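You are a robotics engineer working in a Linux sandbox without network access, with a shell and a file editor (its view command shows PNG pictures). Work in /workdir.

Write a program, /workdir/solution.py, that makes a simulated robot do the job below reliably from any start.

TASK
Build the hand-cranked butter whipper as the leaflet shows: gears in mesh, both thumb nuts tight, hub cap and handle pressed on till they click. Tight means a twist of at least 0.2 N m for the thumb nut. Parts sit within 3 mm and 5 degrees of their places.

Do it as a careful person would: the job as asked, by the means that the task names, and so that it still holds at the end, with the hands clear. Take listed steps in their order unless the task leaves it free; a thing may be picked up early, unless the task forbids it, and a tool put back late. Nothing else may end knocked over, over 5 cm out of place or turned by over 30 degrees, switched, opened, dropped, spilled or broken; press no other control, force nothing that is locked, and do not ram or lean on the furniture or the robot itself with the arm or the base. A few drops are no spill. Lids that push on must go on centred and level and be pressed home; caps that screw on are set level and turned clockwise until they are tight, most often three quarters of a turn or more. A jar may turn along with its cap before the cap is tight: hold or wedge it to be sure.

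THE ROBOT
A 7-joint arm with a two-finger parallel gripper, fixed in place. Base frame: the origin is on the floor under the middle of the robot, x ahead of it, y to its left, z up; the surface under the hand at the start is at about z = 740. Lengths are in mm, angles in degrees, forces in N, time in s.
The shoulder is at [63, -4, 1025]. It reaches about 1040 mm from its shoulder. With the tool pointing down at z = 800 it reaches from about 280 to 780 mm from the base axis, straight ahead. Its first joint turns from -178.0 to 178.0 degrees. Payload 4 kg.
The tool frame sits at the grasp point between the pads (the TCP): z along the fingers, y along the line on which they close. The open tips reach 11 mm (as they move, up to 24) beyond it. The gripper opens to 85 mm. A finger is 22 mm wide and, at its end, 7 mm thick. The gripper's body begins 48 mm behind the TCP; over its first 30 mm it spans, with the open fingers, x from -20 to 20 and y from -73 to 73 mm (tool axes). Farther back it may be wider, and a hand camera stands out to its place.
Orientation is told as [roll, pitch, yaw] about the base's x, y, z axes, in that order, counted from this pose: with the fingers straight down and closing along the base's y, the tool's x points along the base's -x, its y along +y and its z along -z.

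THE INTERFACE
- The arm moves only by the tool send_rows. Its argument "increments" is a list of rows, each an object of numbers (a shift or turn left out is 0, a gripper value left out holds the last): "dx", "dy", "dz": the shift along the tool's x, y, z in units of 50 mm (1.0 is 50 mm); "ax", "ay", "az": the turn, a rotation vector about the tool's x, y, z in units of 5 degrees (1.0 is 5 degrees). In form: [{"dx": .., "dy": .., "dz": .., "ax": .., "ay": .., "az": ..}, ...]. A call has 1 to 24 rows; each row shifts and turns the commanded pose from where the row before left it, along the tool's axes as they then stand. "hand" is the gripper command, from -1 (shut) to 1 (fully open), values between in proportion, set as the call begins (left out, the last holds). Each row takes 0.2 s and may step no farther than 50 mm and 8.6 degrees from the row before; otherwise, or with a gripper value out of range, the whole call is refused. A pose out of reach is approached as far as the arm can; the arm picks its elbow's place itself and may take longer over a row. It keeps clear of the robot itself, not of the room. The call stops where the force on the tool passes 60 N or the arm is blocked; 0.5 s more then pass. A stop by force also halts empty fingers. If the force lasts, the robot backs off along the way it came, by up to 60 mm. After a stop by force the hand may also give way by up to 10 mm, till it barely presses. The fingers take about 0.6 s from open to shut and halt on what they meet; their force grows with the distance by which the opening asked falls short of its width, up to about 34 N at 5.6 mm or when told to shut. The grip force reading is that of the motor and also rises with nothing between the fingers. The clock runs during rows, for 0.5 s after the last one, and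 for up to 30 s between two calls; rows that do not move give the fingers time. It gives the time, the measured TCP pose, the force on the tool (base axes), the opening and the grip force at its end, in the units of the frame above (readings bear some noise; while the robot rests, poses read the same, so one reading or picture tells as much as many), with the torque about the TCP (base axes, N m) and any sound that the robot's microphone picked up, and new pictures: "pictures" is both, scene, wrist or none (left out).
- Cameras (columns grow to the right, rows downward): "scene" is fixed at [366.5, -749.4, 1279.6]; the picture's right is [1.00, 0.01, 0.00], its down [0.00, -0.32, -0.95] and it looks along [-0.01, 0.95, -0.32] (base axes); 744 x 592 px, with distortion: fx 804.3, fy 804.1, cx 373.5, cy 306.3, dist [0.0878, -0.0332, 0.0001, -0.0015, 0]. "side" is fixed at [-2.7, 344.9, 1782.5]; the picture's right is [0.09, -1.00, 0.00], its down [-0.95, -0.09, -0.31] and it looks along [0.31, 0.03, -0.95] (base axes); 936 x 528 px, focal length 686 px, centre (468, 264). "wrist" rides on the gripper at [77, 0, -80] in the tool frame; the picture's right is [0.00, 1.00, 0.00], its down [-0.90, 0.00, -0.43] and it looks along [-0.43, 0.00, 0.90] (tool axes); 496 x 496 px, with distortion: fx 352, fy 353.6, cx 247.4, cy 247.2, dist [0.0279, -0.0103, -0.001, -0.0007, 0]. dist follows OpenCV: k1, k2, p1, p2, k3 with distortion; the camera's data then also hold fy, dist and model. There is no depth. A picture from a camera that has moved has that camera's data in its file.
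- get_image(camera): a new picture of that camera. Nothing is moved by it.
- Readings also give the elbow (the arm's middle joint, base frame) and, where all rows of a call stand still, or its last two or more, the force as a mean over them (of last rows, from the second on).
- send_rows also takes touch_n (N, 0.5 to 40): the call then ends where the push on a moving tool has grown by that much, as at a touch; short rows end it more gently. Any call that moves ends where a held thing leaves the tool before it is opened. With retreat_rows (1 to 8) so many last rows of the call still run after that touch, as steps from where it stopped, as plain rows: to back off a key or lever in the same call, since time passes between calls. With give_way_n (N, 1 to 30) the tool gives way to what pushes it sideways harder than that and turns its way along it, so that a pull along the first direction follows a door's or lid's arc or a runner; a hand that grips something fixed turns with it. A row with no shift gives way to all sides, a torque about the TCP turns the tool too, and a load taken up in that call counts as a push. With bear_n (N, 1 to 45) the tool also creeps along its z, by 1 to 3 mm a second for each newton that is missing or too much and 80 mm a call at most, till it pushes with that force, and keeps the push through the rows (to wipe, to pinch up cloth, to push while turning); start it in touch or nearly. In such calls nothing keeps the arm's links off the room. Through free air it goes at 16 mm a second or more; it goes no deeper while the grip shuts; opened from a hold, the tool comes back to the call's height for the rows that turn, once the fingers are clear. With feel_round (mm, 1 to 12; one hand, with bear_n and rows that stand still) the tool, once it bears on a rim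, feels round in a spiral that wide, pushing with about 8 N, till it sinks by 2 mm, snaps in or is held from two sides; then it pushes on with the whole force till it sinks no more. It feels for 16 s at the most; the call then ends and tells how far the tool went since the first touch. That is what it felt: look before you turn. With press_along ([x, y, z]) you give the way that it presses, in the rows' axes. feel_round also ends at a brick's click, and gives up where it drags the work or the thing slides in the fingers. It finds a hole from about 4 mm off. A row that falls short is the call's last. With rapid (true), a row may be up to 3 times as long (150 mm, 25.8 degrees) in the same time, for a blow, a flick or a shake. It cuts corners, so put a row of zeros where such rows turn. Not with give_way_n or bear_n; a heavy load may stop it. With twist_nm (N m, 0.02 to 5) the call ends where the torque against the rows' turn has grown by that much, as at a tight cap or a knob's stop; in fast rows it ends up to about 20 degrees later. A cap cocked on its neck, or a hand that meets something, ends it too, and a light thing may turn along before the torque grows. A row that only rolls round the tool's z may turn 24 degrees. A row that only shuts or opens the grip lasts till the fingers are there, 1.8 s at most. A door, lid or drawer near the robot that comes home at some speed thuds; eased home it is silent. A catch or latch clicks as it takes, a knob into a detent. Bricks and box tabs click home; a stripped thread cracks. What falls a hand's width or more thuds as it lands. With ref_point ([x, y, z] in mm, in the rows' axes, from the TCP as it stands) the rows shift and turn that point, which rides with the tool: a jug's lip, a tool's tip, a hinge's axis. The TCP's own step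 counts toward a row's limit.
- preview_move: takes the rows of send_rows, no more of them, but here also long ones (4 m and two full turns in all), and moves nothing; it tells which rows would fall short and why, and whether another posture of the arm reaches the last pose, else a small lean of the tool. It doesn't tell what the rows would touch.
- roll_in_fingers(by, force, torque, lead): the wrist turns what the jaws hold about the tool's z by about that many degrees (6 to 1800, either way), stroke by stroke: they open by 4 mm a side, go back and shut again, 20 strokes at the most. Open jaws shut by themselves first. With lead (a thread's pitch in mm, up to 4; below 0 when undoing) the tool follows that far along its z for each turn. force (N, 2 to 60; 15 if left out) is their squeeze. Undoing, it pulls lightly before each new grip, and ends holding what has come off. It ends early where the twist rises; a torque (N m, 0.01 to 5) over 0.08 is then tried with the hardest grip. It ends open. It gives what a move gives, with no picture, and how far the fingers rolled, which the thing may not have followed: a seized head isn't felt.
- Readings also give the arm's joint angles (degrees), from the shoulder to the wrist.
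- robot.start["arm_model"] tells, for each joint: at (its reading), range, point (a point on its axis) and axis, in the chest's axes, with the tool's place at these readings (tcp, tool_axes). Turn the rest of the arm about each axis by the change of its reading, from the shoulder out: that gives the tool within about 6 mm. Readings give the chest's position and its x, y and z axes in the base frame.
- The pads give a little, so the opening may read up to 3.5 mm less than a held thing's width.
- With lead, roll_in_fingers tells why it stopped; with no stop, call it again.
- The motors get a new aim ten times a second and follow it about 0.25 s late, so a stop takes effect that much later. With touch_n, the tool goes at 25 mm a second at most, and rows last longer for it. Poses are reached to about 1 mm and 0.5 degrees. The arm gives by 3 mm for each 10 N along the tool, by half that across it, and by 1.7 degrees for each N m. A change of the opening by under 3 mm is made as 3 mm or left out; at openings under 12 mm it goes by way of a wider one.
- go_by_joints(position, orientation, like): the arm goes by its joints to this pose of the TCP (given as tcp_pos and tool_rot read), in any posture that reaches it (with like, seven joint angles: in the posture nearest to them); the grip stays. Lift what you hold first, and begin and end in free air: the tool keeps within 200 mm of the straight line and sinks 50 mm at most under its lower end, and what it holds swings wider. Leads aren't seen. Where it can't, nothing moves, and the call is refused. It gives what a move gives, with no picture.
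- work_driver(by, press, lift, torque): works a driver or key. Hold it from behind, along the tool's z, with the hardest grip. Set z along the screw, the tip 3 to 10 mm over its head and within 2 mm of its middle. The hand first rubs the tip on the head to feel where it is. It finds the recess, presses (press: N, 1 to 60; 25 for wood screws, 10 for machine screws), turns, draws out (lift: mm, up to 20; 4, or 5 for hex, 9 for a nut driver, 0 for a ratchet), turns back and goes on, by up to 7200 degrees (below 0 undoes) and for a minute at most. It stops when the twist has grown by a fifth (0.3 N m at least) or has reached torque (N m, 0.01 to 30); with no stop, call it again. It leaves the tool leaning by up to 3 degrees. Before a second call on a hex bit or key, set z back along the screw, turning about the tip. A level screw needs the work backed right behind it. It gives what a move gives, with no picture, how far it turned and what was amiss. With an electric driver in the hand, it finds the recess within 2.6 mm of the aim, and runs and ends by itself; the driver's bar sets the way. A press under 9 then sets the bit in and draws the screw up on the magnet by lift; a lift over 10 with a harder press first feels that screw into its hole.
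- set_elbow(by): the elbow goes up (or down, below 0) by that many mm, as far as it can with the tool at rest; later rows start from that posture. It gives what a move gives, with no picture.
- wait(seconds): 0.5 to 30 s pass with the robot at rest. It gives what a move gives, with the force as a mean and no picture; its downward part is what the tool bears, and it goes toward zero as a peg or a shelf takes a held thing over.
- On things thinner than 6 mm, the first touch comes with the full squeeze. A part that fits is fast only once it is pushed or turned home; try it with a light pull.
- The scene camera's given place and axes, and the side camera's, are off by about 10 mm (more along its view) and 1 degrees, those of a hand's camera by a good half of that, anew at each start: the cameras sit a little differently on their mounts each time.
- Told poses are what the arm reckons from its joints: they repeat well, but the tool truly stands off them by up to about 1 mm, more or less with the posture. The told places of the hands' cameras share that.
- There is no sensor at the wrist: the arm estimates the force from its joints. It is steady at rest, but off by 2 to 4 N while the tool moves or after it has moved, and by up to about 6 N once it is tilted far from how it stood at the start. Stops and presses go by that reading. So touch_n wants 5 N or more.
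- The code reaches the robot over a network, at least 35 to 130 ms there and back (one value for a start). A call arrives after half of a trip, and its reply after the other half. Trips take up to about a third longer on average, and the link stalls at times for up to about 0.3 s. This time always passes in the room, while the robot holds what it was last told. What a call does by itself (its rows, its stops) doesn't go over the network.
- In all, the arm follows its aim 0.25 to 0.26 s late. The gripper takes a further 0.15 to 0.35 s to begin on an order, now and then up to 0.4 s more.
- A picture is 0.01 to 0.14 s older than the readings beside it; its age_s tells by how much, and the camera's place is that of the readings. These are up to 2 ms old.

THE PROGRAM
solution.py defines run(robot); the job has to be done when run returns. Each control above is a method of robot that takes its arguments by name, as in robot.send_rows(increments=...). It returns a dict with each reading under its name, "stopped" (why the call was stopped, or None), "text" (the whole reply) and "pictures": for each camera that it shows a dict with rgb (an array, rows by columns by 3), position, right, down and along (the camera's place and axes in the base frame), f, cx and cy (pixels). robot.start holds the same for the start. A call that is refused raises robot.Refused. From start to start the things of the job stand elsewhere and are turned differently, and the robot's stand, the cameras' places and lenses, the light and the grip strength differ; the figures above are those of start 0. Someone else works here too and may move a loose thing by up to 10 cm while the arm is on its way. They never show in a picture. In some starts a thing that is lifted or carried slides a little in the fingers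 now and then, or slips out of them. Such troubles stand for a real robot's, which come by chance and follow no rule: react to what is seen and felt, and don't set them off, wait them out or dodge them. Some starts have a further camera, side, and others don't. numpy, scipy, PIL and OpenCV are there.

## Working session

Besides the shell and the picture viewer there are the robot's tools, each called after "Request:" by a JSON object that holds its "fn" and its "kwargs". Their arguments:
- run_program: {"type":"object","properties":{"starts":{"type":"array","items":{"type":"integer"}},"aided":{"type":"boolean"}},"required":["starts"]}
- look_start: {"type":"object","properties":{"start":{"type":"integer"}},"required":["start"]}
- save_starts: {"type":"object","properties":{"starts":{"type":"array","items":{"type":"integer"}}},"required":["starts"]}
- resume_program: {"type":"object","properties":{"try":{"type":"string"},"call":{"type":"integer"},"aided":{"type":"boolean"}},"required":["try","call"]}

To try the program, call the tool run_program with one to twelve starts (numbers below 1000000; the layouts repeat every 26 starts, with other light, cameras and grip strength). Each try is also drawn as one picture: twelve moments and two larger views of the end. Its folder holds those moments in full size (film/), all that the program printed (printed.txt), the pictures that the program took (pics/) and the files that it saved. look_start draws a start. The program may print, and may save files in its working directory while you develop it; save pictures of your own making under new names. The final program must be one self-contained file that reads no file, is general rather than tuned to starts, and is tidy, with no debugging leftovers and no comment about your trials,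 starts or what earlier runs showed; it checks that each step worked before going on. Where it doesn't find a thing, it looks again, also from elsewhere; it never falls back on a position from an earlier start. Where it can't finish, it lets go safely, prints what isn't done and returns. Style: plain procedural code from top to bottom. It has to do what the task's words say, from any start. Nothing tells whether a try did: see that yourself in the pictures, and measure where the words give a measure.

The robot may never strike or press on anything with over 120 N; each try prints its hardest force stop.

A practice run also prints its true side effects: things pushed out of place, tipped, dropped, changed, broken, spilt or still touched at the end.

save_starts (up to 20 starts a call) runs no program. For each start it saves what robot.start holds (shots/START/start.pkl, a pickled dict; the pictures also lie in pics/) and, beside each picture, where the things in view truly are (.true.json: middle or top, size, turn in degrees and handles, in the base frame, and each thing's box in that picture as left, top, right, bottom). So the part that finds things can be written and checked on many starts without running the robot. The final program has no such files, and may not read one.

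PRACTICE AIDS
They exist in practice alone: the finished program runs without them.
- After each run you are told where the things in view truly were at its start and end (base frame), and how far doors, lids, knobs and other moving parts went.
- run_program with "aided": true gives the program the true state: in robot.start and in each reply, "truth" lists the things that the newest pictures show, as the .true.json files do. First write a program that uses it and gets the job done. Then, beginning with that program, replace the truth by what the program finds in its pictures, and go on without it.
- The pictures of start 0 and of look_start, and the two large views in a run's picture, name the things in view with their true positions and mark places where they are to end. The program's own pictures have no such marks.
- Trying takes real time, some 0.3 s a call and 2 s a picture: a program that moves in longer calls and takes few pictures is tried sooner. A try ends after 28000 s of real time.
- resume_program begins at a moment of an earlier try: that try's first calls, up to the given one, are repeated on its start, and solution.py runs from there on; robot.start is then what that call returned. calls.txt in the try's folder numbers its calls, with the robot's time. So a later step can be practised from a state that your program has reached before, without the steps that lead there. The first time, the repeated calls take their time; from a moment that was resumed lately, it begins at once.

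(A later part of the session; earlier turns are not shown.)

```bash
cd /workdir && cat src/60_planning.py src/70_survey.py src/80_taking.py
```

```text
# ---------------------------------------------------------------- choosing a grasp

def box_points(low, high, spacing):
    """Points on the faces of a box."""
    sides = [np.linspace(a, b, int((b - a) / spacing) + 2) for a, b in zip(low, high)]
    points = np.stack(np.meshgrid(*sides), -1).reshape(-1, 3)
    return points[((points == low) | (points == high)).any(1)]


def hand_points(gap):
    """Points on the hand's surface, in the tool's frame. The fingertips may come close to what lies below them."""
    boxes = finger_boxes(gap)[:4]
    boxes[0, 1] += 1, 0, -1.5
    finger = np.vstack([box_points(*box, spacing) for box, spacing in zip(boxes, (3, 4, 5, 7))])
    body = [box_points(*box, 8) for box in (([-30, -40, -95], [30, 40, -48]), ([38, -25, -128], [105, 25, -73]),
                                            ([-60, -25, -130], [-30, 25, -82]), ([35, -48, -168], [83, 48, -126]))]
    wrist = [np.column_stack([ring(42.0, np.arange(0, 360, 15)), np.full(24, z)]) for z in range(-300, -85, 12)]
    return np.vstack([finger, finger * [1, -1, 1]] + body + wrist)


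ANY_YAW = np.arange(0, 360, 15)
ASTRIDE_A_GAP = np.arange(15, 360, 30)  # each pad meets two teeth of twelve
LEANS = (0, 8, -8, 16, -16, 24, -24, 32, 40)
ABOVE_PART = 45.0


def hold(width, spots, yaws=ANY_YAW, leans=LEANS):
    """How a part is held: its width there, and upright frames at the fingertips' depth, closing along their y."""
    return SimpleNamespace(width=width, frames=[spot @ turn(z=yaw) for spot in spots for yaw in yaws], leans=leans)


def hold_lying(name, width, shift, rolls=(0,)):
    """How a round part is held that lies on its side, shift mm from its middle towards its top."""
    axis = inv(LYING[name]) @ at(shift, 0, width / 2)
    spots = [axis @ turn(x=roll) @ at(z=2 + abs(roll) / 2 - width / 2) for roll in rolls]
    return hold(width, spots, (0, 180), (-45, -30, -22, -15, 0, 15, 25, 35, 45, 55))


HOLDS = {
    'bowl': hold(3, [turn(z=yaw) @ at(0, 44.8, 48) for yaw in ANY_YAW], (0, 180)),
    'beater': hold(10.2, [at(z=52)]),
    'lid': hold(7.8, [at(RED_X, 0, 21)]),
    'pinion': hold(26.9, [at(z=2)], ASTRIDE_A_GAP),
    'blue gear': hold(26.9, [at(z=12.5)], ASTRIDE_A_GAP),
    'red gear': hold(18, [at(z=20)]),
    'sleeve': hold(17, [at(z=11)]),
    'bar': hold(28, [at(x, 0, z) for x in (0, -12) for z in (-1, 0.8)], (0, 180), LEANS[:7]),
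    'nut': hold(27, [at(z=2.5)]),
    'crank': hold(28, [at(z=1.5)], (0, 180)),
    'cap': hold(20, [at(z=2)]),
    'handle': hold(26, [at(z=17)]),
    'lying handle': hold_lying('handle', 26, 5, (0, -14, 14)),
    'lying sleeve': hold_lying('sleeve', 17, 5),
    'lying cap': hold_lying('cap', 20, 2),
    'lying nut': hold_lying('nut', 27, 2),
}


def tool_at(frame, lean):
    """The tool's pose with its fingertips at the frame, leaning about the line on which they close."""
    corner_drop = 7 * abs(np.sin(np.radians(lean)))
    return frame @ at(z=corner_drop) @ DOWN @ turn(y=lean) @ at(np.clip(lean / 2, -4, 4), 0, -24.2)


def strain(tool, rise):
    """The cost of a pose for the arm, which must also be able to rise from it."""
    arm, risen, lean = arm_for(tool), arm_for(raised(tool, rise)), 180 - tilt_of(tool)
    forward, sideways = ring(arm.bend, abs(arm.twist))[0]
    awkward = [lean / 12, arm.roll / 50, max(0, risen.stretch - 690, 330 - arm.stretch) / 12,
               max(0, risen.bend - 95, 20 - arm.bend) / 6, np.clip(0.2 * sideways - forward, 0, sideways) / 4]
    failures = sum(apart(tool, other) < 30 and norm((tool - other)[:3, :3]) < 0.6 for other in S.shunned)
    beyond = [risen.stretch - FULL_STRETCH, LEAST_STRETCH - arm.stretch, risen.bend - 112, lean - 80,
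              abs(arm.roll) - (150 if abs(arm.twist) > 50 else 170)]
    return np.square(awkward).sum() + 80 * failures + sum(300 + 20 * excess for excess in beyond if excess > 0)


def crowding(obstacles, tool, hand):
    """The cost of the hand's nearness to the table, to known things and to foreign ones."""
    points, cost = apply(tool, hand), 0.0
    for tree, limit in ((obstacles, np.inf), (S.foreign, 120)):
        gaps = np.minimum(tree.query(points, distance_upper_bound=14)[0], points[:, 2] - TABLE)
        nearest = np.maximum(np.sort(gaps)[:8], 0)
        cost = max(cost, min(limit, 10 * np.exp(-nearest / 2).sum() + 200 * (nearest[0] < 1.3)))
    return cost


def obstacles_of(things):
    return cKDTree(np.vstack([apply(thing.pose, SHAPES[thing.name].skin) for thing in things]))


def open_gap(width):
    return max(width + 12, 22)


def loose_gap(width):
    return max(width + 6, 16)


def choose_grasp(thing, seats, rise, hovering=False):
    """The best way to take a thing and bring it to one of the seats, each given as (pose, cost)."""
    how = HOLDS['lying ' + thing.name if tilt_of(thing.pose) > 45 else thing.name]
    here, there = obstacles_of(S.things), obstacles_of([t for t in S.things if t is not thing])
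    opened, loosened = hand_points(open_gap(how.width)), hand_points(loose_gap(how.width))
    options = []
    for frame in how.frames:
        for lean in how.leans:
            grasp = tool_at(frame, lean)
            tool = thing.pose @ grasp
            detour = hovering * min(12, (apart(tool, S.aim) + norm(rotvec(inv(S.aim) @ tool))) / 4)
            options.append((strain(tool, ABOVE_PART) + detour, frame, grasp))
    best, known = SimpleNamespace(cost=np.inf), {}
    for cost, frame, grasp in sorted(options, key=lambda option: option[0]):
        if cost < best.cost:
            cost += crowding(here, thing.pose @ grasp, opened)
        ends = [(cost + extra + strain(seat @ grasp, rise), seat) for seat, extra in seats if cost < best.cost]
        for total, seat in sorted(ends, key=lambda end: end[0]):
            if total < best.cost:
                key = (np.round(seat @ grasp, 2) + 0.0).tobytes()
                if key not in known:
                    known[key] = crowding(there, seat @ grasp, loosened)
                if total + known[key] < best.cost:
                    best = SimpleNamespace(cost=total + known[key], thing=thing, frame=frame, grasp=grasp, seat=seat,
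                                           width=how.width, seats=seats, rise=rise)
    return best


# ---------------------------------------------------------------- looking over the table

def vantage(angle, distance, z=1085.0, lean=25.0, yaw=180.0):
    """A tool pose for looking; at a lean of 25 degrees the camera looks straight down."""
    return polar(angle, distance, z) @ turn(z=yaw) @ DOWN @ turn(y=lean)


def look_from(vantages):
    return [look(route(pose), 85) for pose in vantages]


def sweep(shift=0):
    """Pictures of the whole table within reach: an outer row and an inner one."""
    outer = [vantage(angle - shift, 585, 1085 + 4 * shift) for angle in np.linspace(-24, 81, 8)]
    inner = [vantage(angle - shift, 420, 1050 + 4 * shift) for angle in np.linspace(-15, 80, 6)]
    return look_from(inner[::-1] + outer)


def take_normal_posture():
    joints = S.reply['joint angles']
    if abs(joints[2]) > 35 or abs(joints[4]) > 60 or min(joints[3], joints[5]) < 0:
        angle = float(np.clip(azimuth(S.tool), 0, 70))
        goal = vantage(angle, 560, 1085)
        orientation = Rotation.from_matrix((goal @ DOWN)[:3, :3]).as_euler('xyz', degrees=True)
        if S.aim[2, 3] < 1010:
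            send(upwards(1030 - S.aim[2, 3]))
        with suppress(S.robot.Refused):
            note(S.robot.go_by_joints(position=goal[:3, 3].tolist(), orientation=orientation.tolist(),
                                      like=[angle, 20, 0, 70, 0, 65, 0]))
            S.aim = S.tool


def calibrate(base, far_views):
    """Looks at the base with the hand turned four ways, to learn how the camera sits on it. Returns the base's pose."""
    angle, distance = azimuth(base), min(radius(base), 640)
    poses = [vantage(angle, distance, TABLE + 225, 0, 180 + roll) for roll in (-115, -40, 40, 115)]
    views = look_from(poses + [vantage(angle, distance - 30, TABLE + 230)])
    base = spot_base(views)
    if base is not None:
        base = fit_mount(views, base, [6, 6, 6, 0.6, 0.6, 0.6, 8, 8, 0, 4], (16, 12, 10, 8, 6, 5))
        for used in (views, views + far_views, views + far_views):
            base = fit_mount(used, base)
        share = min(agreement('base', base, [view]) for view in views)
        dbg('calibration', share, S.mount[:3, 3], rotvec(S.mount))
        if share > 0.35:
            return base
    S.mount = np.eye(4)
    return None


def survey_table():
    """Calibrates the camera, and finds the parts and what stands near them."""
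    missing = [step.name for step in STEPS] + ['leaflet']
    views = []
    for shift in (0, 7, -7):
        views = views[-14:] + sweep(shift)
        if not S.calibrated:
            rough = spot_base(views[-14:])
            pose = None if rough is None else calibrate(rough, views[-14:])
            if pose is None:
                views = []
                continue
            S.base, S.calibrated = SimpleNamespace(name='base', pose=pose, built=True, lost=False), True
            S.things, S.table_tone = [S.base], table_tone(views, pose)
        maps = level_maps(views)
        S.table = table_in(maps)
        missing = find_things(missing, views, maps, S.table)
        map_the_rest(maps)
        dbg('survey, missing', missing)
        if set(missing) <= {'leaflet'}:
            return
    if not S.calibrated:
        raise Missing('the base is nowhere to be seen')


def search(name, stray=None):
    """Looks for a part: about the place of the stray one, then all over the table. Lists what it finds."""
    known, S.things = S.things, [thing for thing in S.things if thing is not stray]
    near = stray.pose if stray else S.base.pose
    angle, distance = np.clip(azimuth(near), -20, 72), np.clip(radius(near) - 40, 400, 585)
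    close = [vantage(angle + side, distance - 50 * (side == 0), 1050) for side in (-11, 0, 11)]
    views = []
    for shift, strictness in ((None, 1.0), (0, 0.95), (7, 0.8)):
        views += look_from(close) if shift is None else sweep(shift)
        if not find_things([name], views, level_maps(views), S.open_table, strictness):
            dbg('found again', name, S.things[-1].pose[:3, 3], 'from', near[:3, 3])
            return S.things[-1:]
    S.things = known
    return []


# ---------------------------------------------------------------- taking a part

def screens(thing):
    """The shapes and poses of the other things that may hide part of this one."""
    return [(SHAPES[other.name], other.pose) for other in S.things if other is not thing and other.name != 'leaflet'
            and (other is S.held or apart(other.pose, thing.pose) < 130)]


def lower(goal, force=6.0, beyond=3.0):
    """Goes straight down to the goal and a little beyond, up to a touch. Returns how far above the goal it ends."""
    above = at_level(goal, S.aim)
    send(line(S.aim, above) + line(above, raised(goal, -beyond), 4), touch_n=force)
    return S.tool[2, 3] - goal[2, 3]


def upwards(height):
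    return [within_reach(pose) for pose in line(S.aim, raised(S.aim, height), 15)]


def go_up():
    height = overhead(S.aim)[2, 3] - S.aim[2, 3]
    if height > 1:
        send(upwards(height))


def loose_parts(name):
    """The parts of that name that still lie on the table, after a search for those whose place is unknown."""
    for thing in [thing for thing in S.things if thing.lost]:
        S.tried_in_vain.append(thing.pose)
        if not search(thing.name, thing):
            raise Missing(f'the {thing.name} is nowhere to be seen')
    found = [thing for thing in S.things if thing.name == name and not thing.built] or search(name)
    if not found:
        raise Missing(f'the {name} is nowhere to be seen')
    return found


def confirm(thing, view):
    """Corrects a loose part's pose from a close view, or finds that it is gone."""
    pose, share = settle(thing.name, thing.pose, [view], 4, screens(thing))
    dbg('  confirm', thing.name, view.index, share, (pose - thing.pose)[:3, 3], wrap(yaw_of(pose) - yaw_of(thing.pose)))
    if share < 0.36 or share < 0.5 and not coloured_like(thing.name, pose, [view]):
        raise Trouble('it is no longer where it was')
    thing.pose, thing.lost = pose, False


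def approach(plan):
    """Brings the open fingers over a loose part and looks at it. Returns the plan, made anew for what it shows."""
    for _ in range(3):
        above = raised(plan.thing.pose @ plan.grasp, ABOVE_PART)
        dbg(plan.thing.name, 'plan', plan.cost, above[:3, 3], 'lean', 180 - tilt_of(above), 'rolls', arm_for(above).roll, arm_for(plan.seat @ plan.grasp).roll)
        plan.thing.lost = True  # until the picture shows it
        if strain(plan.thing.pose @ plan.grasp, ABOVE_PART) > 550:
            raise Trouble('it seems to lie out of reach')
        confirm(plan.thing, look(route(above), open_gap(plan.width)))
        plan = choose_grasp(plan.thing, plan.seats, plan.rise, hovering=True)
        change = inv(above) @ raised(plan.thing.pose @ plan.grasp, ABOVE_PART)
        if norm(change[:3, 3]) < 16 and norm(rotvec(change)) < 20:
            break
    return plan


def pick_up(plan):
    """Takes and lifts a part. Returns the seat that suits the grasp."""
    plan = approach(plan)
    thing, expected = plan.thing, plan.thing.pose
    goal = expected @ plan.grasp
    send([within_reach(pose) for pose in line(S.aim, raised(goal, ABOVE_PART - 5))])
    left = lower(goal, 7, 0)
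    view = look()
    pose, share = fit(thing.name, expected, [view], [1.5, 1.5, 0.3, 0, 0, 2], screens(thing), COARSE)
    dbg('  around', view.index, 'left', left, share, (pose - expected)[:3, 3], (view.tool - goal)[:3, 3])
    if left > 2.5 or apart(pose, expected) > 2.5 or share < 0.3:
        thing.lost = share < 0.15
        raise Trouble('the fingers did not get round it')
    set_gap(0)
    if abs(S.reply['finger_gap'] - plan.width) > 2.5:
        raise Trouble('the fingers did not close on it')
    off_centre = (inv(view.tool) @ pose @ plan.frame)[1, 3]
    thing.grip, thing.frame = at(y=-off_centre) @ inv(view.tool) @ pose, plan.frame
    thing.gap, thing.home, thing.share, S.held = S.reply['finger_gap'], pose, share, thing
    check_grip(look(upwards(35)), [1, 0.7, 0.3, 0.7, 1.5, 2])
    return plan.seat


SLIDES = [at(), at(z=-3), at(z=-7), at(4), at(-4), turn(y=7), turn(y=-7)]


def check_grip(view, spreads=(0.5, 0.3, 0.3, 0.4, 0.7, 1)):
    """Measures how the held part sits in the fingers; it may have slid."""
    thing = S.held
    expected = view.tool @ thing.grip
    pivot = expected @ thing.frame @ at(z=6)
    pose, share = fit(thing.name, expected, [view], spreads, pivot=pivot)
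    if share < 0.88 * thing.share:
        guesses = [pivot @ slide @ inv(pivot) @ expected for slide in SLIDES]
        slid, better = best_of(fit(thing.name, guess, [view], [3, 0.5, 3, 1, 5, 4], (), COARSE, pivot)
                               for guess in guesses)
        dbg('  slid?', share, better, (inv(pivot) @ slid @ inv(expected) @ pivot)[:3, 3], rotvec(inv(pivot) @ slid @ inv(expected) @ pivot))
        if better > share + 0.08:
            pose, share = slid, better
    dbg('  grip', view.index, share, (inv(pivot) @ pose @ inv(expected) @ pivot)[:3, 3], rotvec(inv(pivot) @ pose @ inv(expected) @ pivot), 'gap', view.gap)
    thing.pose, thing.grip, thing.share = pose, inv(view.tool) @ pose, share


def let_go():
    """Stops pressing, opens the fingers a little and takes the hand up."""
    gap, S.held = loose_gap(S.reply['finger_gap']), None
    send([at_level(S.aim, S.tool)], gap)
    go_up()


def put_down(pose):
    """Sets the held part down on the table."""
    thing = S.held
    check_grip(look(carrying(raised(pose @ inv(thing.grip), 25))))
    lower(pose @ inv(thing.grip), beyond=5)
    thing.pose = pose
    let_go()


def stopovers(plan):
    """Poses on a free stretch of the table, each with the cost of taking the part from there to its seat."""
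    thing, free = plan.thing, S.free_table.copy()
    for other in S.things:
        free &= ~footprint(other.name, other.pose, 40 if other is S.base else 0)
    room = np.minimum(cv2.distanceTransform(np.uint8(free), cv2.DIST_L2, 5) * CELL, 100)
    out = (map_cells() - SHOULDER[:2]) @ [1, 1j]
    merit = room - np.abs(np.abs(out) - 560) / 6 - np.abs(np.angle(out, deg=True) - 30) / 4
    spot = map_cells().reshape(-1, 2)[merit.argmax()]
    twins = [SimpleNamespace(name=thing.name, pose=at(*spot, TABLE, yaw) @ stance)
             for stance in KINDS[thing.name].stances if stance is not ON_REST for yaw in range(0, 360, 30)]
    dbg('  stopover', spot, room.ravel()[merit.argmax()])
    return [(twin.pose, choose_grasp(twin, plan.seats, plan.rise).cost) for twin in twins]


def fetch(name, seats, rise):
    """Takes a part so that it can go to one of the seats, setting it down on the way if no single grasp will do."""
    plan = min([choose_grasp(thing, seats, rise) for thing in loose_parts(name)], key=lambda plan: plan.cost)
    if plan.cost > 150:
        detour = choose_grasp(plan.thing, stopovers(plan), 25)
        dbg('  detour', plan.cost, detour.cost)
        if detour.cost < plan.cost - 30:
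            put_down(pick_up(detour))
            plan = choose_grasp(plan.thing, seats, rise)
    return pick_up(plan)
```

```bash
cd /workdir && cat src/30_vision.py src/40_finding.py
```

```text
# ---------------------------------------------------------------- fitting shapes to pictures

def tool_of(reply):
    pose = np.eye(4)
    pose[:3, :3] = Rotation.from_euler('xyz', reply['tool_rot'], degrees=True).as_matrix()
    return at(*reply['tcp_pos']) @ pose @ DOWN


def view_of(reply, camera='wrist'):
    """A picture freed of distortion, with the told poses of the camera and the tool."""
    shot = reply['pictures'][camera]
    lens = np.array([[shot['f'], 0, shot['cx']], [0, shot.get('fy', shot['f']), shot['cy']], [0, 0, 1]])
    rgb = cv2.undistort(np.asarray(shot['rgb'], np.float32), lens, np.array(shot.get('dist', np.zeros(5)), float))
    told = at(*shot['position'])
    u, _, v = np.linalg.svd(np.column_stack([shot['right'], shot['down'], shot['along']]))
    told[:3, :3] = u @ v
    return SimpleNamespace(rgb=cv2.GaussianBlur(rgb, (0, 0), 0.6), lens=lens, told=told, tool=tool_of(reply),
                           gap=reply['finger_gap'])


def camera_of(view):
    return view.told @ S.mount


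def project(view, points):
    """Pixels of points given in the camera's frame."""
    return points[..., :2] / np.maximum(points[..., 2:], 1.0) * view.lens.diagonal()[:2] + view.lens[:2, 2]


def fingertip(gap):
    """How far the fingertips reach beyond the TCP."""
    return np.sqrt(57.49 ** 2 - (gap / 2 - 5.7) ** 2) - 33


def finger_boxes(gap):
    """Boxes (low and high corner, tool frame) round the finger on the +y side."""
    y, z = gap / 2, fingertip(gap)
    return np.array([[[-11, y, z - 38], [10, y + 7, z]], [[-8, y + 6, z - 45], [8, y + 13, z - 10]],
                     [[-14, y + 2, z - 60], [13, y + 22, z - 37]], [[-20, y + 2, -90], [20, y + 40, z - 54]],
                     [[-20, -1, -90], [20, 40, -48]]])


def behind_fingers(view, points, margin=1.0):
    """Which of the points (base frame) the fingers hide from the camera."""
    to_tool = inv(view.tool)
    eye = apply(to_tool, camera_of(view)[:3, 3])
    rays = apply(to_tool, points) - eye + 1e-6
    hidden = np.zeros(len(points), bool)
    for box in finger_boxes(view.gap) + [[-margin] * 3, [margin] * 3]:
        for side in (1, -1):
            ends = (box[:, None] * [1, side, 1] - eye) / rays
            enter, leave = ends.min(0).max(1), ends.max(0).min(1)
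            hidden |= (enter < leave) & (enter < 1)
    return hidden


def behind_solid(form, points, eye):
    """Which of the points the solid hides from the eye, all in the solid's frame."""
    ways = unit(eye - points) + 1e-6
    ends = (np.array([form.low, form.low + form.solid.shape])[:, None] - points) / ways
    enter, leave = np.maximum(ends.min(0).max(1), 0.5), ends.max(0).min(1)
    hidden = enter < leave
    if hidden.any():
        steps = enter[hidden, None] + np.arange(0, (leave - enter)[hidden].max(), 1.3)
        cells = points[hidden, None] + steps[..., None] * ways[hidden, None] - form.low
        cells = np.clip(cells.astype(int), 0, np.array(form.solid.shape) - 1)
        hidden[hidden] = form.solid[cells[..., 0], cells[..., 1], cells[..., 2]].any(1)
    return hidden


def contour(form, eye):
    """The shape's edge rows, with the outlines that its round flanks show to the eye."""
    centres, axes, radii, slopes = form.flanks[:, :3], form.flanks[:, 3:6], form.flanks[:, 6:7], form.flanks[:, 7:]
    height = ((eye - centres) * axes).sum(1, keepdims=True)
    across = eye - centres - height * axes
    cos = (radii + slopes * height) / np.maximum(norm(across, axis=1, keepdims=True), 1e-6)
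    rows = [form.edges]
    for side in (1, -1):
        outs = cos * unit(across) + side * np.sqrt(np.maximum(1 - cos ** 2, 0)) * np.cross(axes, unit(across))
        row = np.column_stack([centres + radii * outs, unit(axes + slopes * outs), outs, np.full(len(cos), 0.7)])
        rows.append(row[np.abs(cos[:, 0]) < 0.97])
    return np.vstack(rows)


def visible_edges(view, form, pose, others=()):
    """The edge rows of a shape that the view shows; others are (shape, pose) of things that may hide them."""
    camera = camera_of(view)
    eye = apply(inv(pose), camera[:3, 3])
    rows = contour(form, eye)
    rows = rows[::max(1, int(norm(eye) / 150), len(rows) // 700)]
    local = apply(inv(camera) @ pose, rows[:, :3])
    pixels = project(view, local)
    rows = rows[(local[:, 2] > 20) & (pixels > 8).all(1) & (pixels < np.array(view.rgb.shape[1::-1]) - 9).all(1)]
    if form.solid is None:
        return rows
    rows = rows[~behind_solid(form, rows[:, :3] + 0.9 * rows[:, 6:9], eye)]
    rows = rows[~behind_fingers(view, apply(pose, rows[:, :3]))]
    for other, place in others:
        starts = apply(inv(place) @ pose, rows[:, :3] + 0.9 * rows[:, 6:9])
        rows = rows[~behind_solid(other, starts, apply(inv(place), camera[:3, 3]))]
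    return rows


def nearest_edges(view, pixels, normals, span):
    """For each pixel, the distance along its normal to the likeliest edge, and that edge's strength (0 to 1)."""
    offsets = np.arange(-span - 1.5, span + 1.6, 0.5)
    line = pixels[:, None] + offsets[:, None] * normals[:, None]
    sideways = (normals[:, ::-1] * [1, -1])[:, None]
    colour = sum(cv2.remap(view.rgb, np.float32(line + k * sideways), None, cv2.INTER_LINEAR,
                           borderMode=cv2.BORDER_REPLICATE) for k in (-1, 0, 1)) / 3
    slope = norm(colour[:, 2:] - colour[:, :-2], axis=2)
    before, middle, after = slope[:, :-2], slope[:, 1:-1], slope[:, 2:]
    strength = np.tanh(np.maximum(middle - 2.5, 0) / (colour[:, 2:-2].mean(2) + 30) / 0.1)
    strength *= (middle >= before) & (middle > after)
    offsets = offsets[2:-2] + 0.25 * (after - before) / np.maximum(2 * middle - before - after, 1e-6)
    merit = strength * middle ** 0.25 * np.exp(-0.5 * (offsets / (0.8 * span)) ** 2)
    best = np.arange(len(pixels)), merit.argmax(1)
    return np.clip(offsets[best], -span - 1, span + 1), strength[best]


def match_edges(view, rows, seen_as, span):
    """Compares edge rows, posed in the camera's frame by seen_as, with the picture."""
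    pixels = project(view, apply(seen_as, rows[:, :3]))
    ways = project(view, apply(seen_as, rows[:, :3] + 0.5 * rows[:, 3:6])) - pixels
    normals = unit(ways)[:, ::-1] * [1, -1]
    lengths = norm(ways, axis=1)
    offsets, strength = nearest_edges(view, pixels, normals, span)
    return pixels, normals, offsets, strength, rows[:, 9] * np.minimum(lengths / np.median(lengths), 1)


def adjust(sights, seen_as, spreads, spans):
    """Finds the values for which edges lie best on their pictures, kept near zero by their spreads.

    sights(values) lists (view, edge rows); seen_as(values) lists their poses in the camera's frame. Returns the
    values and the share of the edges that the pictures bear out.
    """
    spreads = np.array(spreads, float)
    values, free, share = np.zeros(len(spreads)), np.flatnonzero(spreads), 0.0
    for step, span in enumerate(spans):
        if step % 3 == 0:
            edges = sights(values)
        moved = [seen_as(values + 0.01 * np.eye(len(values))[k]) for k in free]
        slopes, gaps, weights, fulls = [], [], [], []
        for k, ((view, rows), pose) in enumerate(zip(edges, seen_as(values))):
            if len(rows) > 3:
                pixels, normals, offsets, strength, weight = match_edges(view, rows, pose, span)
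                shifted = np.array([project(view, apply(m[k], rows[:, :3])) for m in moved]).reshape(-1, len(rows), 2)
                slopes.append(((shifted - pixels) * normals).sum(2).T / 0.01)
                gaps.append(offsets)
                weights.append(weight * strength)
                fulls.append(weight)
        if not gaps:
            return values, 0.0
        slopes, gaps, weights, fulls = [np.concatenate(a) for a in (slopes, gaps, weights, fulls)]
        change, scale, prior = np.zeros(len(free)), 0.25 + 0.25 * span, spreads[free] ** -2.0
        for _ in range(4):
            trust = weights / (1 + ((gaps - slopes @ change) / scale) ** 2) / (2.5 * scale) ** 2
            change = np.linalg.solve(slopes.T * trust @ slopes + np.diag(prior),
                                     slopes.T * trust @ gaps - prior * values[free])
        values[free] += change
        share = weights @ np.exp(-0.5 * ((gaps - slopes @ change) / 0.8) ** 2) / max(fulls.sum(), 15)
    return values, share


FINE = (3, 2, 2, 1.5, 1.5)
COARSE = (7, 5, 4) + FINE


def fit(name, pose, views, spreads, others=(), spans=FINE, pivot=None):
    """Refines a part's pose; spreads tell how far it may shift and turn in the pivot's frame (upright at its origin)."""
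    pivot = at(*pose[:3, 3]) if pivot is None else pivot
    rest = inv(pivot) @ pose
    if name in KINDS and not KINDS[name].period and tilt_of(pose) < 45:
        spreads = [*spreads[:5], 0]
    eyes = [inv(camera_of(view)) @ pivot for view in views]
    values, share = adjust(lambda v: [(w, visible_edges(w, SHAPES[name], pivot @ nudge(v) @ rest, others)) for w in views],
                           lambda v: [eye @ nudge(v) @ rest for eye in eyes], spreads, spans)
    return pivot @ nudge(values) @ rest, share


def best_of(fits):
    return max(fits, key=lambda fitted: fitted[1])


def agreement(name, pose, views, others=()):
    """The share of a part's edges that the views bear out, with the part at that pose."""
    return fit(name, pose, views, [0.01, 0.01, 0, 0, 0, 0], others, (2,))[1]


# ---------------------------------------------------------------- finding things on the table

MAP_CORNER, MAP_SIZE, CELL = np.array([-250.0, -440.0]), (640, 736), 2.0
LEVELS = np.array([0, 3, 6, 10, 13, 18, 23, 26, 30, 35, 40, 45, 52, 60, 70, 80, 90, 100, 110])


def from_above(view, image, z):
    """Redraws an image of the view as a map of the level z."""
    to_camera = inv(camera_of(view)) @ at(*MAP_CORNER, z)
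    warp = view.lens @ (to_camera[:3, [0, 1, 3]] * [CELL, CELL, 1])
    return cv2.warpPerspective(np.float32(image), warp, MAP_SIZE, flags=cv2.INTER_LINEAR | cv2.WARP_INVERSE_MAP)


def map_cells():
    return np.dstack(np.meshgrid(np.arange(MAP_SIZE[0]), np.arange(MAP_SIZE[1]))) * CELL + MAP_CORNER


def clear_pixels(view):
    """1 where the fingers and the picture's border leave the view free."""
    height, width = view.rgb.shape[:2]
    pixels = np.dstack(np.meshgrid(np.arange(1.5, width, 4), np.arange(1.5, height, 4), 1.0))
    points = apply(camera_of(view), 300 * pixels.reshape(-1, 3) @ inv(view.lens).T)
    clear = np.uint8(~behind_fingers(view, points, 4 if S.calibrated else 9)).reshape(pixels.shape[:2])
    clear = cv2.erode(clear, np.ones((5, 5)), borderValue=0)
    return np.float32(cv2.resize(clear, (width, height), interpolation=cv2.INTER_NEAREST))


def tone(rgb):
    """Brightness, redness and yellowness on a log scale."""
    return np.log(np.float32(rgb) + 4) @ np.float32([[1 / 3, 1, 0.5], [1 / 3, -1, 0.5], [1 / 3, 0, -1]])


def spot_base(views):
    """A rough pose of the base, the largest green patch on the table, or None."""
    green, seen = 0, 0
    for view in views:
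        clear = clear_pixels(view)
        green += from_above(view, clear * (tone(view.rgb)[..., 1] < -0.22), TABLE + 13)
        seen += from_above(view, clear, TABLE + 13)
    patches = cv2.morphologyEx(np.uint8(green > 0.3 * seen + 0.3), cv2.MORPH_OPEN, np.ones((5, 5)))
    outlines = cv2.findContours(patches, cv2.RETR_EXTERNAL, cv2.CHAIN_APPROX_NONE)[0]
    outline = max(outlines, key=cv2.contourArea, default=None)
    if outline is None or cv2.contourArea(outline) * CELL ** 2 < 12000:
        return None
    middle, (width, length), angle = cv2.minAreaRect(outline)
    return at(*np.array(middle) * CELL + MAP_CORNER, TABLE, angle + 90 * (length > width))


def fit_mount(views, base, spreads=(3, 3, 3, 0.4, 0.4, 0.4, 3, 3, 0, 2), spans=COARSE):
    """Corrects the camera's mount together with the base's pose, and returns the latter."""
    values, _ = adjust(lambda v: [(w, visible_edges(w, SHAPES['base'], base @ at(*v[6:]))) for w in views],
                       lambda v: [inv(camera_of(w) @ nudge(v)) @ base @ at(*v[6:]) for w in views], spreads, spans)
    S.mount = S.mount @ nudge(values)
    return base @ at(*values[6:])


def tones_at(view, points):
    pixels = np.int32(project(view, apply(inv(camera_of(view)), points)) + 0.5)
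    shown = (pixels > 4).all(1) & (pixels < np.array(view.rgb.shape[1::-1]) - 5).all(1)
    shown &= ~behind_fingers(view, points, 3)
    return tone(view.rgb[pixels[shown, 1], pixels[shown, 0]])


def table_tone(views, base):
    """The table's tone: that of most of the surface round the base."""
    spots = np.column_stack([ring(np.linspace(110, 200, 400), np.arange(400) * 137.5), np.zeros(400)])
    return np.median(np.vstack([tones_at(view, apply(base, spots)) for view in views]), axis=0)


def has_tone(name, tones):
    low, high = KINDS[name].tones + S.table_tone
    return ((tones > low) & (tones < high)).all(-1)


def coloured_like(name, pose, views):
    """Whether the visible skin of a thing at that pose has the thing's colour, and the leaflet its print."""
    form = SHAPES[name]
    points, tones = form.skin[::len(form.skin) // 300 + 1], []
    for view in views:
        eye = apply(inv(pose), camera_of(view)[:3, 3])
        shown = points if form.solid is None else points[~behind_solid(form, points + 1.2 * unit(eye - points), eye)]
        tones.append(tones_at(view, apply(pose, shown)))
    tones = np.vstack(tones)
    if len(tones) < 20 or name == 'leaflet' and np.median(np.abs(np.diff(tones[:, 0]))) < 0.05:
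        return False
    return has_tone(name, tones).mean() > 0.35


def layers_of(view):
    """For each pixel: its edge (a vector at twice the gradient's angle), that it counts, and whether it is bare table."""
    light = np.log(view.rgb + 20)
    right, down = camera_of(view)[0, :2] + 1j * camera_of(view)[1, :2]
    edge = ((cv2.Sobel(light, -1, 1, 0) * right + cv2.Sobel(light, -1, 0, 1) * down) ** 2).sum(2) / 64
    edge = edge / (np.abs(edge) + 0.06 ** 2)
    off = tone(cv2.GaussianBlur(view.rgb, (0, 0), 1.2)) - S.table_tone
    bare = (np.abs(off[..., 0] + 0.1) < 0.65) & (np.abs(off[..., 1]) < 0.15) & (np.abs(off[..., 2]) < 0.27)
    bare = cv2.morphologyEx(np.uint8(bare), cv2.MORPH_OPEN, np.ones((7, 7)))
    return np.float32(np.dstack([edge.real, edge.imag, np.ones_like(bare), bare]) * view.clear[..., None])


def level_maps(views):
    """Maps of each level: the edges on which the views agree, how many see it, and how many see bare table behind."""
    for view in views:
        view.clear = clear_pixels(view)
    layers = [cv2.GaussianBlur(layers_of(view), (0, 0), 0.9) for view in views]
    maps = SimpleNamespace(edges=[], seen=[], bare=[])
    for z in LEVELS:
        total = sum(from_above(view, layer, TABLE + z) for view, layer in zip(views, layers))
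        maps.edges.append(total[..., :2] / np.maximum(total[..., 2:3], 1.3))
        maps.seen.append(np.float16(total[..., 2]))
        maps.bare.append(np.float16(total[..., 3]))
    maps.tones = sum(from_above(view, tone(view.rgb) * view.clear[..., None], TABLE + LEVELS[3]) for view in views)
    maps.tones /= np.maximum(maps.seen[3], 0.01)[..., None]
    return maps


def table_in(maps):
    """The map's cells that belong to the table."""
    bare = cv2.morphologyEx(np.uint8(maps.bare[0] > 0.75 * maps.seen[0] + 0.45), cv2.MORPH_OPEN, np.ones((13, 13)))
    outlines = cv2.findContours(bare, cv2.RETR_EXTERNAL, cv2.CHAIN_APPROX_NONE)[0]
    if not outlines:
        raise Missing('the table is nowhere to be seen')
    table = cv2.fillConvexPoly(np.zeros_like(bare), cv2.convexHull(max(outlines, key=cv2.contourArea)), 1)
    return cv2.erode(table, np.ones((9, 9))) > 0


def candidates(name, stance, maps, area):
    """The poses at which a part, lying as in stance, agrees best with the maps' edges and tones, with scores.

    Small parts are only sought in the area.
    """
    form = SHAPES.get(name + ' blur', SHAPES[name])
    eye = apply(inv(stance), np.array([0, 0, 3000.0]))
    rows = contour(form, eye)
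    if form.solid is not None:
        rows = rows[~behind_solid(form, rows[:, :3] + 0.9 * rows[:, 6:9], eye)]
    points, ways = apply(stance, rows[:, :3]), rows[:, 3:6] @ stance[:2, :3].T
    keep = np.flatnonzero((points[:, 2] < LEVELS[-1]) & (norm(ways, axis=1) > 0.4))
    keep = keep[np.linspace(0, len(keep) - 1, 70).astype(int)]
    spots, levels = points[keep, :2] @ [1, 1j], np.abs(points[keep, 2:] - LEVELS).argmin(1)
    normals = -(unit(ways[keep]) @ [1, 1j]) ** 2 * rows[keep, 9] / rows[keep, 9].sum()
    size = np.abs(spots).max()
    coarse = 1 if size < 40 else 2 if size < 120 else 4
    cell, pad = CELL * coarse, int(size / CELL / coarse) + 2
    width, height = MAP_SIZE[0] // coarse, MAP_SIZE[1] // coarse
    edges = {(k, c): np.pad(cv2.resize(maps.edges[k][..., c], (width, height), interpolation=cv2.INTER_AREA), pad)
             for k in set(levels) for c in (0, 1)}
    best, best_yaw = np.zeros((2, height, width), np.float32)
    period = 360 if tilt_of(stance) > 45 else 0 if KINDS[name].teeth else KINDS[name].period
    for yaw in np.arange(0, period or 1, np.degrees(cell / size)):
        spin, score = np.exp(1j * np.radians(yaw)), np.zeros_like(best)
        for spot, level, normal in zip(spots * spin / cell + pad + pad * 1j, levels, normals * spin ** 2):
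            window = np.s_[round(spot.imag):round(spot.imag) + height, round(spot.real):round(spot.real) + width]
            cv2.scaleAdd(edges[level, 0][window], normal.real, score, score)
            cv2.scaleAdd(edges[level, 1][window], normal.imag, score, score)
        best_yaw[score > best] = yaw
        best = np.maximum(best, score)
    if name == 'crank':  # its steel is much like the table, but its hole shows dark
        light = maps.tones[..., 0]
        dark = np.clip(cv2.GaussianBlur(light, (0, 0), 5) - cv2.GaussianBlur(light, (0, 0), 1.5), 0, 0.5)
        hubs = (map_cells() - MAP_CORNER) @ [1, 1j] + stance[0, 3] * np.exp(1j * np.radians(best_yaw))
        best += cv2.remap(dark, np.float32(hubs.real / CELL), np.float32(hubs.imag / CELL), cv2.INTER_LINEAR)
    elif size < 40 and name != 'beater':
        toned = np.float32(has_tone(name, maps.tones))
        best += cv2.GaussianBlur(toned, (0, 0), size / cell / 2) - cv2.GaussianBlur(toned, (0, 0), size / cell * 1.5)
    if size < 40:
        best *= cv2.erode(np.uint8(area), np.ones((5, 5)))
    poses = []
    for _ in range(10 if size < 60 else 4):
        _, score, _, (u, v) = cv2.minMaxLoc(best)
        x, y = (np.array([u, v]) + 0.5) * cell + MAP_CORNER - CELL / 2
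        poses.append((at(x, y, TABLE, best_yaw[v, u]) @ stance, score))
        cv2.circle(best, (u, v), int(max(14, size / 2) / cell), 0, -1)
    return poses


def height_of(name):
    return SHAPES[name].skin[:, 2].max() + 0.5


def settle(name, pose, views, reach=4, others=()):
    """Fits a loose part that lies within about reach mm of the pose, trying the turns at which it looks alike."""
    may_lean = len(KINDS[name].stances) > 1 and KINDS[name].period
    spreads = [reach, reach, 3, 3, 3, 4] if may_lean else [reach, reach, 0.4, 0, 0, 4]
    scale = max(view.lens[0, 0] / norm((camera_of(view) - pose)[:3, 3]) for view in views)
    spans = np.geomspace(max(4, reach * scale), 2.5, 4)
    if KINDS[name].teeth and scale < 1.6:
        pose, spans = fit(name + ' blur', pose, views, spreads, others, spans)[0], (3, 2.5, 2)
    options = [spun(pose, a, pose @ at(z=height_of(name) / 2)) for a in KINDS[name].turns]
    pose = best_of(fit(name, option, views, spreads, others, spans) for option in options)[0]
    if name + ' detail' in SHAPES:
        pose = max([pose @ turn(z=a) for a in np.arange(0, KINDS[name].period - 1, 360 / (KINDS[name].teeth or 2))],
                   key=lambda option: max(0.12, agreement(name + ' detail', option, views, others)))
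    return fit(name, pose, views, spreads, others)


def footprint(name, pose, margin=0):
    """The map's cells under a thing."""
    spots = (apply(pose, SHAPES[name].skin[::7])[:, :2] - MAP_CORNER) / CELL
    cells = np.zeros(MAP_SIZE[::-1], np.uint8)
    cv2.fillConvexPoly(cells, np.int32(hull(spots) + 0.5), 1)
    return cv2.dilate(cells, np.ones((1 + 2 * int(margin / CELL),) * 2)) > 0


def find_things(names, views, maps, area, strictness=1.0):
    """Adds the things of these names that the views show to S.things, and returns the names that are left."""
    offers, names = [], list(names)
    for name in sorted(set(names)):
        for stance in KINDS[name].stances:
            for pose, score in candidates(name, stance, maps, area):
                showing = [view for view in views if len(tones_at(view, apply(pose, SHAPES[name].skin[::200])))]
                if showing and coloured_like(name, pose, showing):
                    pose, share = settle(name, pose, showing)
                    share -= 0.1 * sum(norm((pose - spot)[:3, 3]) < 8 for spot in S.tried_in_vain)
                    if share > strictness * KINDS[name].least:
                        merit = score - 1 - apart(pose, S.base.pose) / 2000 if name == 'leaflet' else share
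                        offers.append((merit, name, pose))
    for _, name, pose in sorted(offers, key=lambda offer: -offer[0]):
        cells = footprint(name, pose)
        taken = [footprint(thing.name, thing.pose) for thing in S.things]
        if name in names and all((cells & other).sum() < 0.4 * min(cells.sum(), other.sum()) for other in taken):
            names.remove(name)
            S.things.append(SimpleNamespace(name=name, pose=pose, built=False, lost=False))
    return names


def map_the_rest(maps):
    """Fills whatever else stands on the table with points, and notes where the table is open to view and free."""
    standing = S.table & (maps.seen[0] > 1.5) & (maps.bare[0] < 0.6)
    for thing in S.things:
        standing &= ~footprint(thing.name, thing.pose, 10)
    standing = cv2.dilate(cv2.morphologyEx(np.uint8(standing), cv2.MORPH_OPEN, np.ones((6, 6))), np.ones((9, 9))) > 0
    cells, points = map_cells(), [[0, 0, 0]]
    for z, bare in zip(LEVELS, maps.bare):
        spots = cells[::2, ::2][(standing & (bare < 0.6))[::2, ::2]]
        points.append(np.column_stack([spots, np.full(len(spots), TABLE + z)]))
    S.foreign = cKDTree(np.vstack(points))
    S.open_table = S.table & ~(standing & (maps.bare[np.searchsorted(LEVELS, 52)] < 0.6))
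    S.free_table = maps.bare[0] > 0.5 * maps.seen[0] + 0.7
    for thing in S.things:
        S.free_table |= footprint(thing.name, thing.pose, 20)
    S.free_table &= S.table & ~standing
    for thing in S.things:
        if thing.name in ('lid', 'bar'):  # they leave a rest behind
            S.free_table &= ~footprint(thing.name, thing.pose, 20)
```

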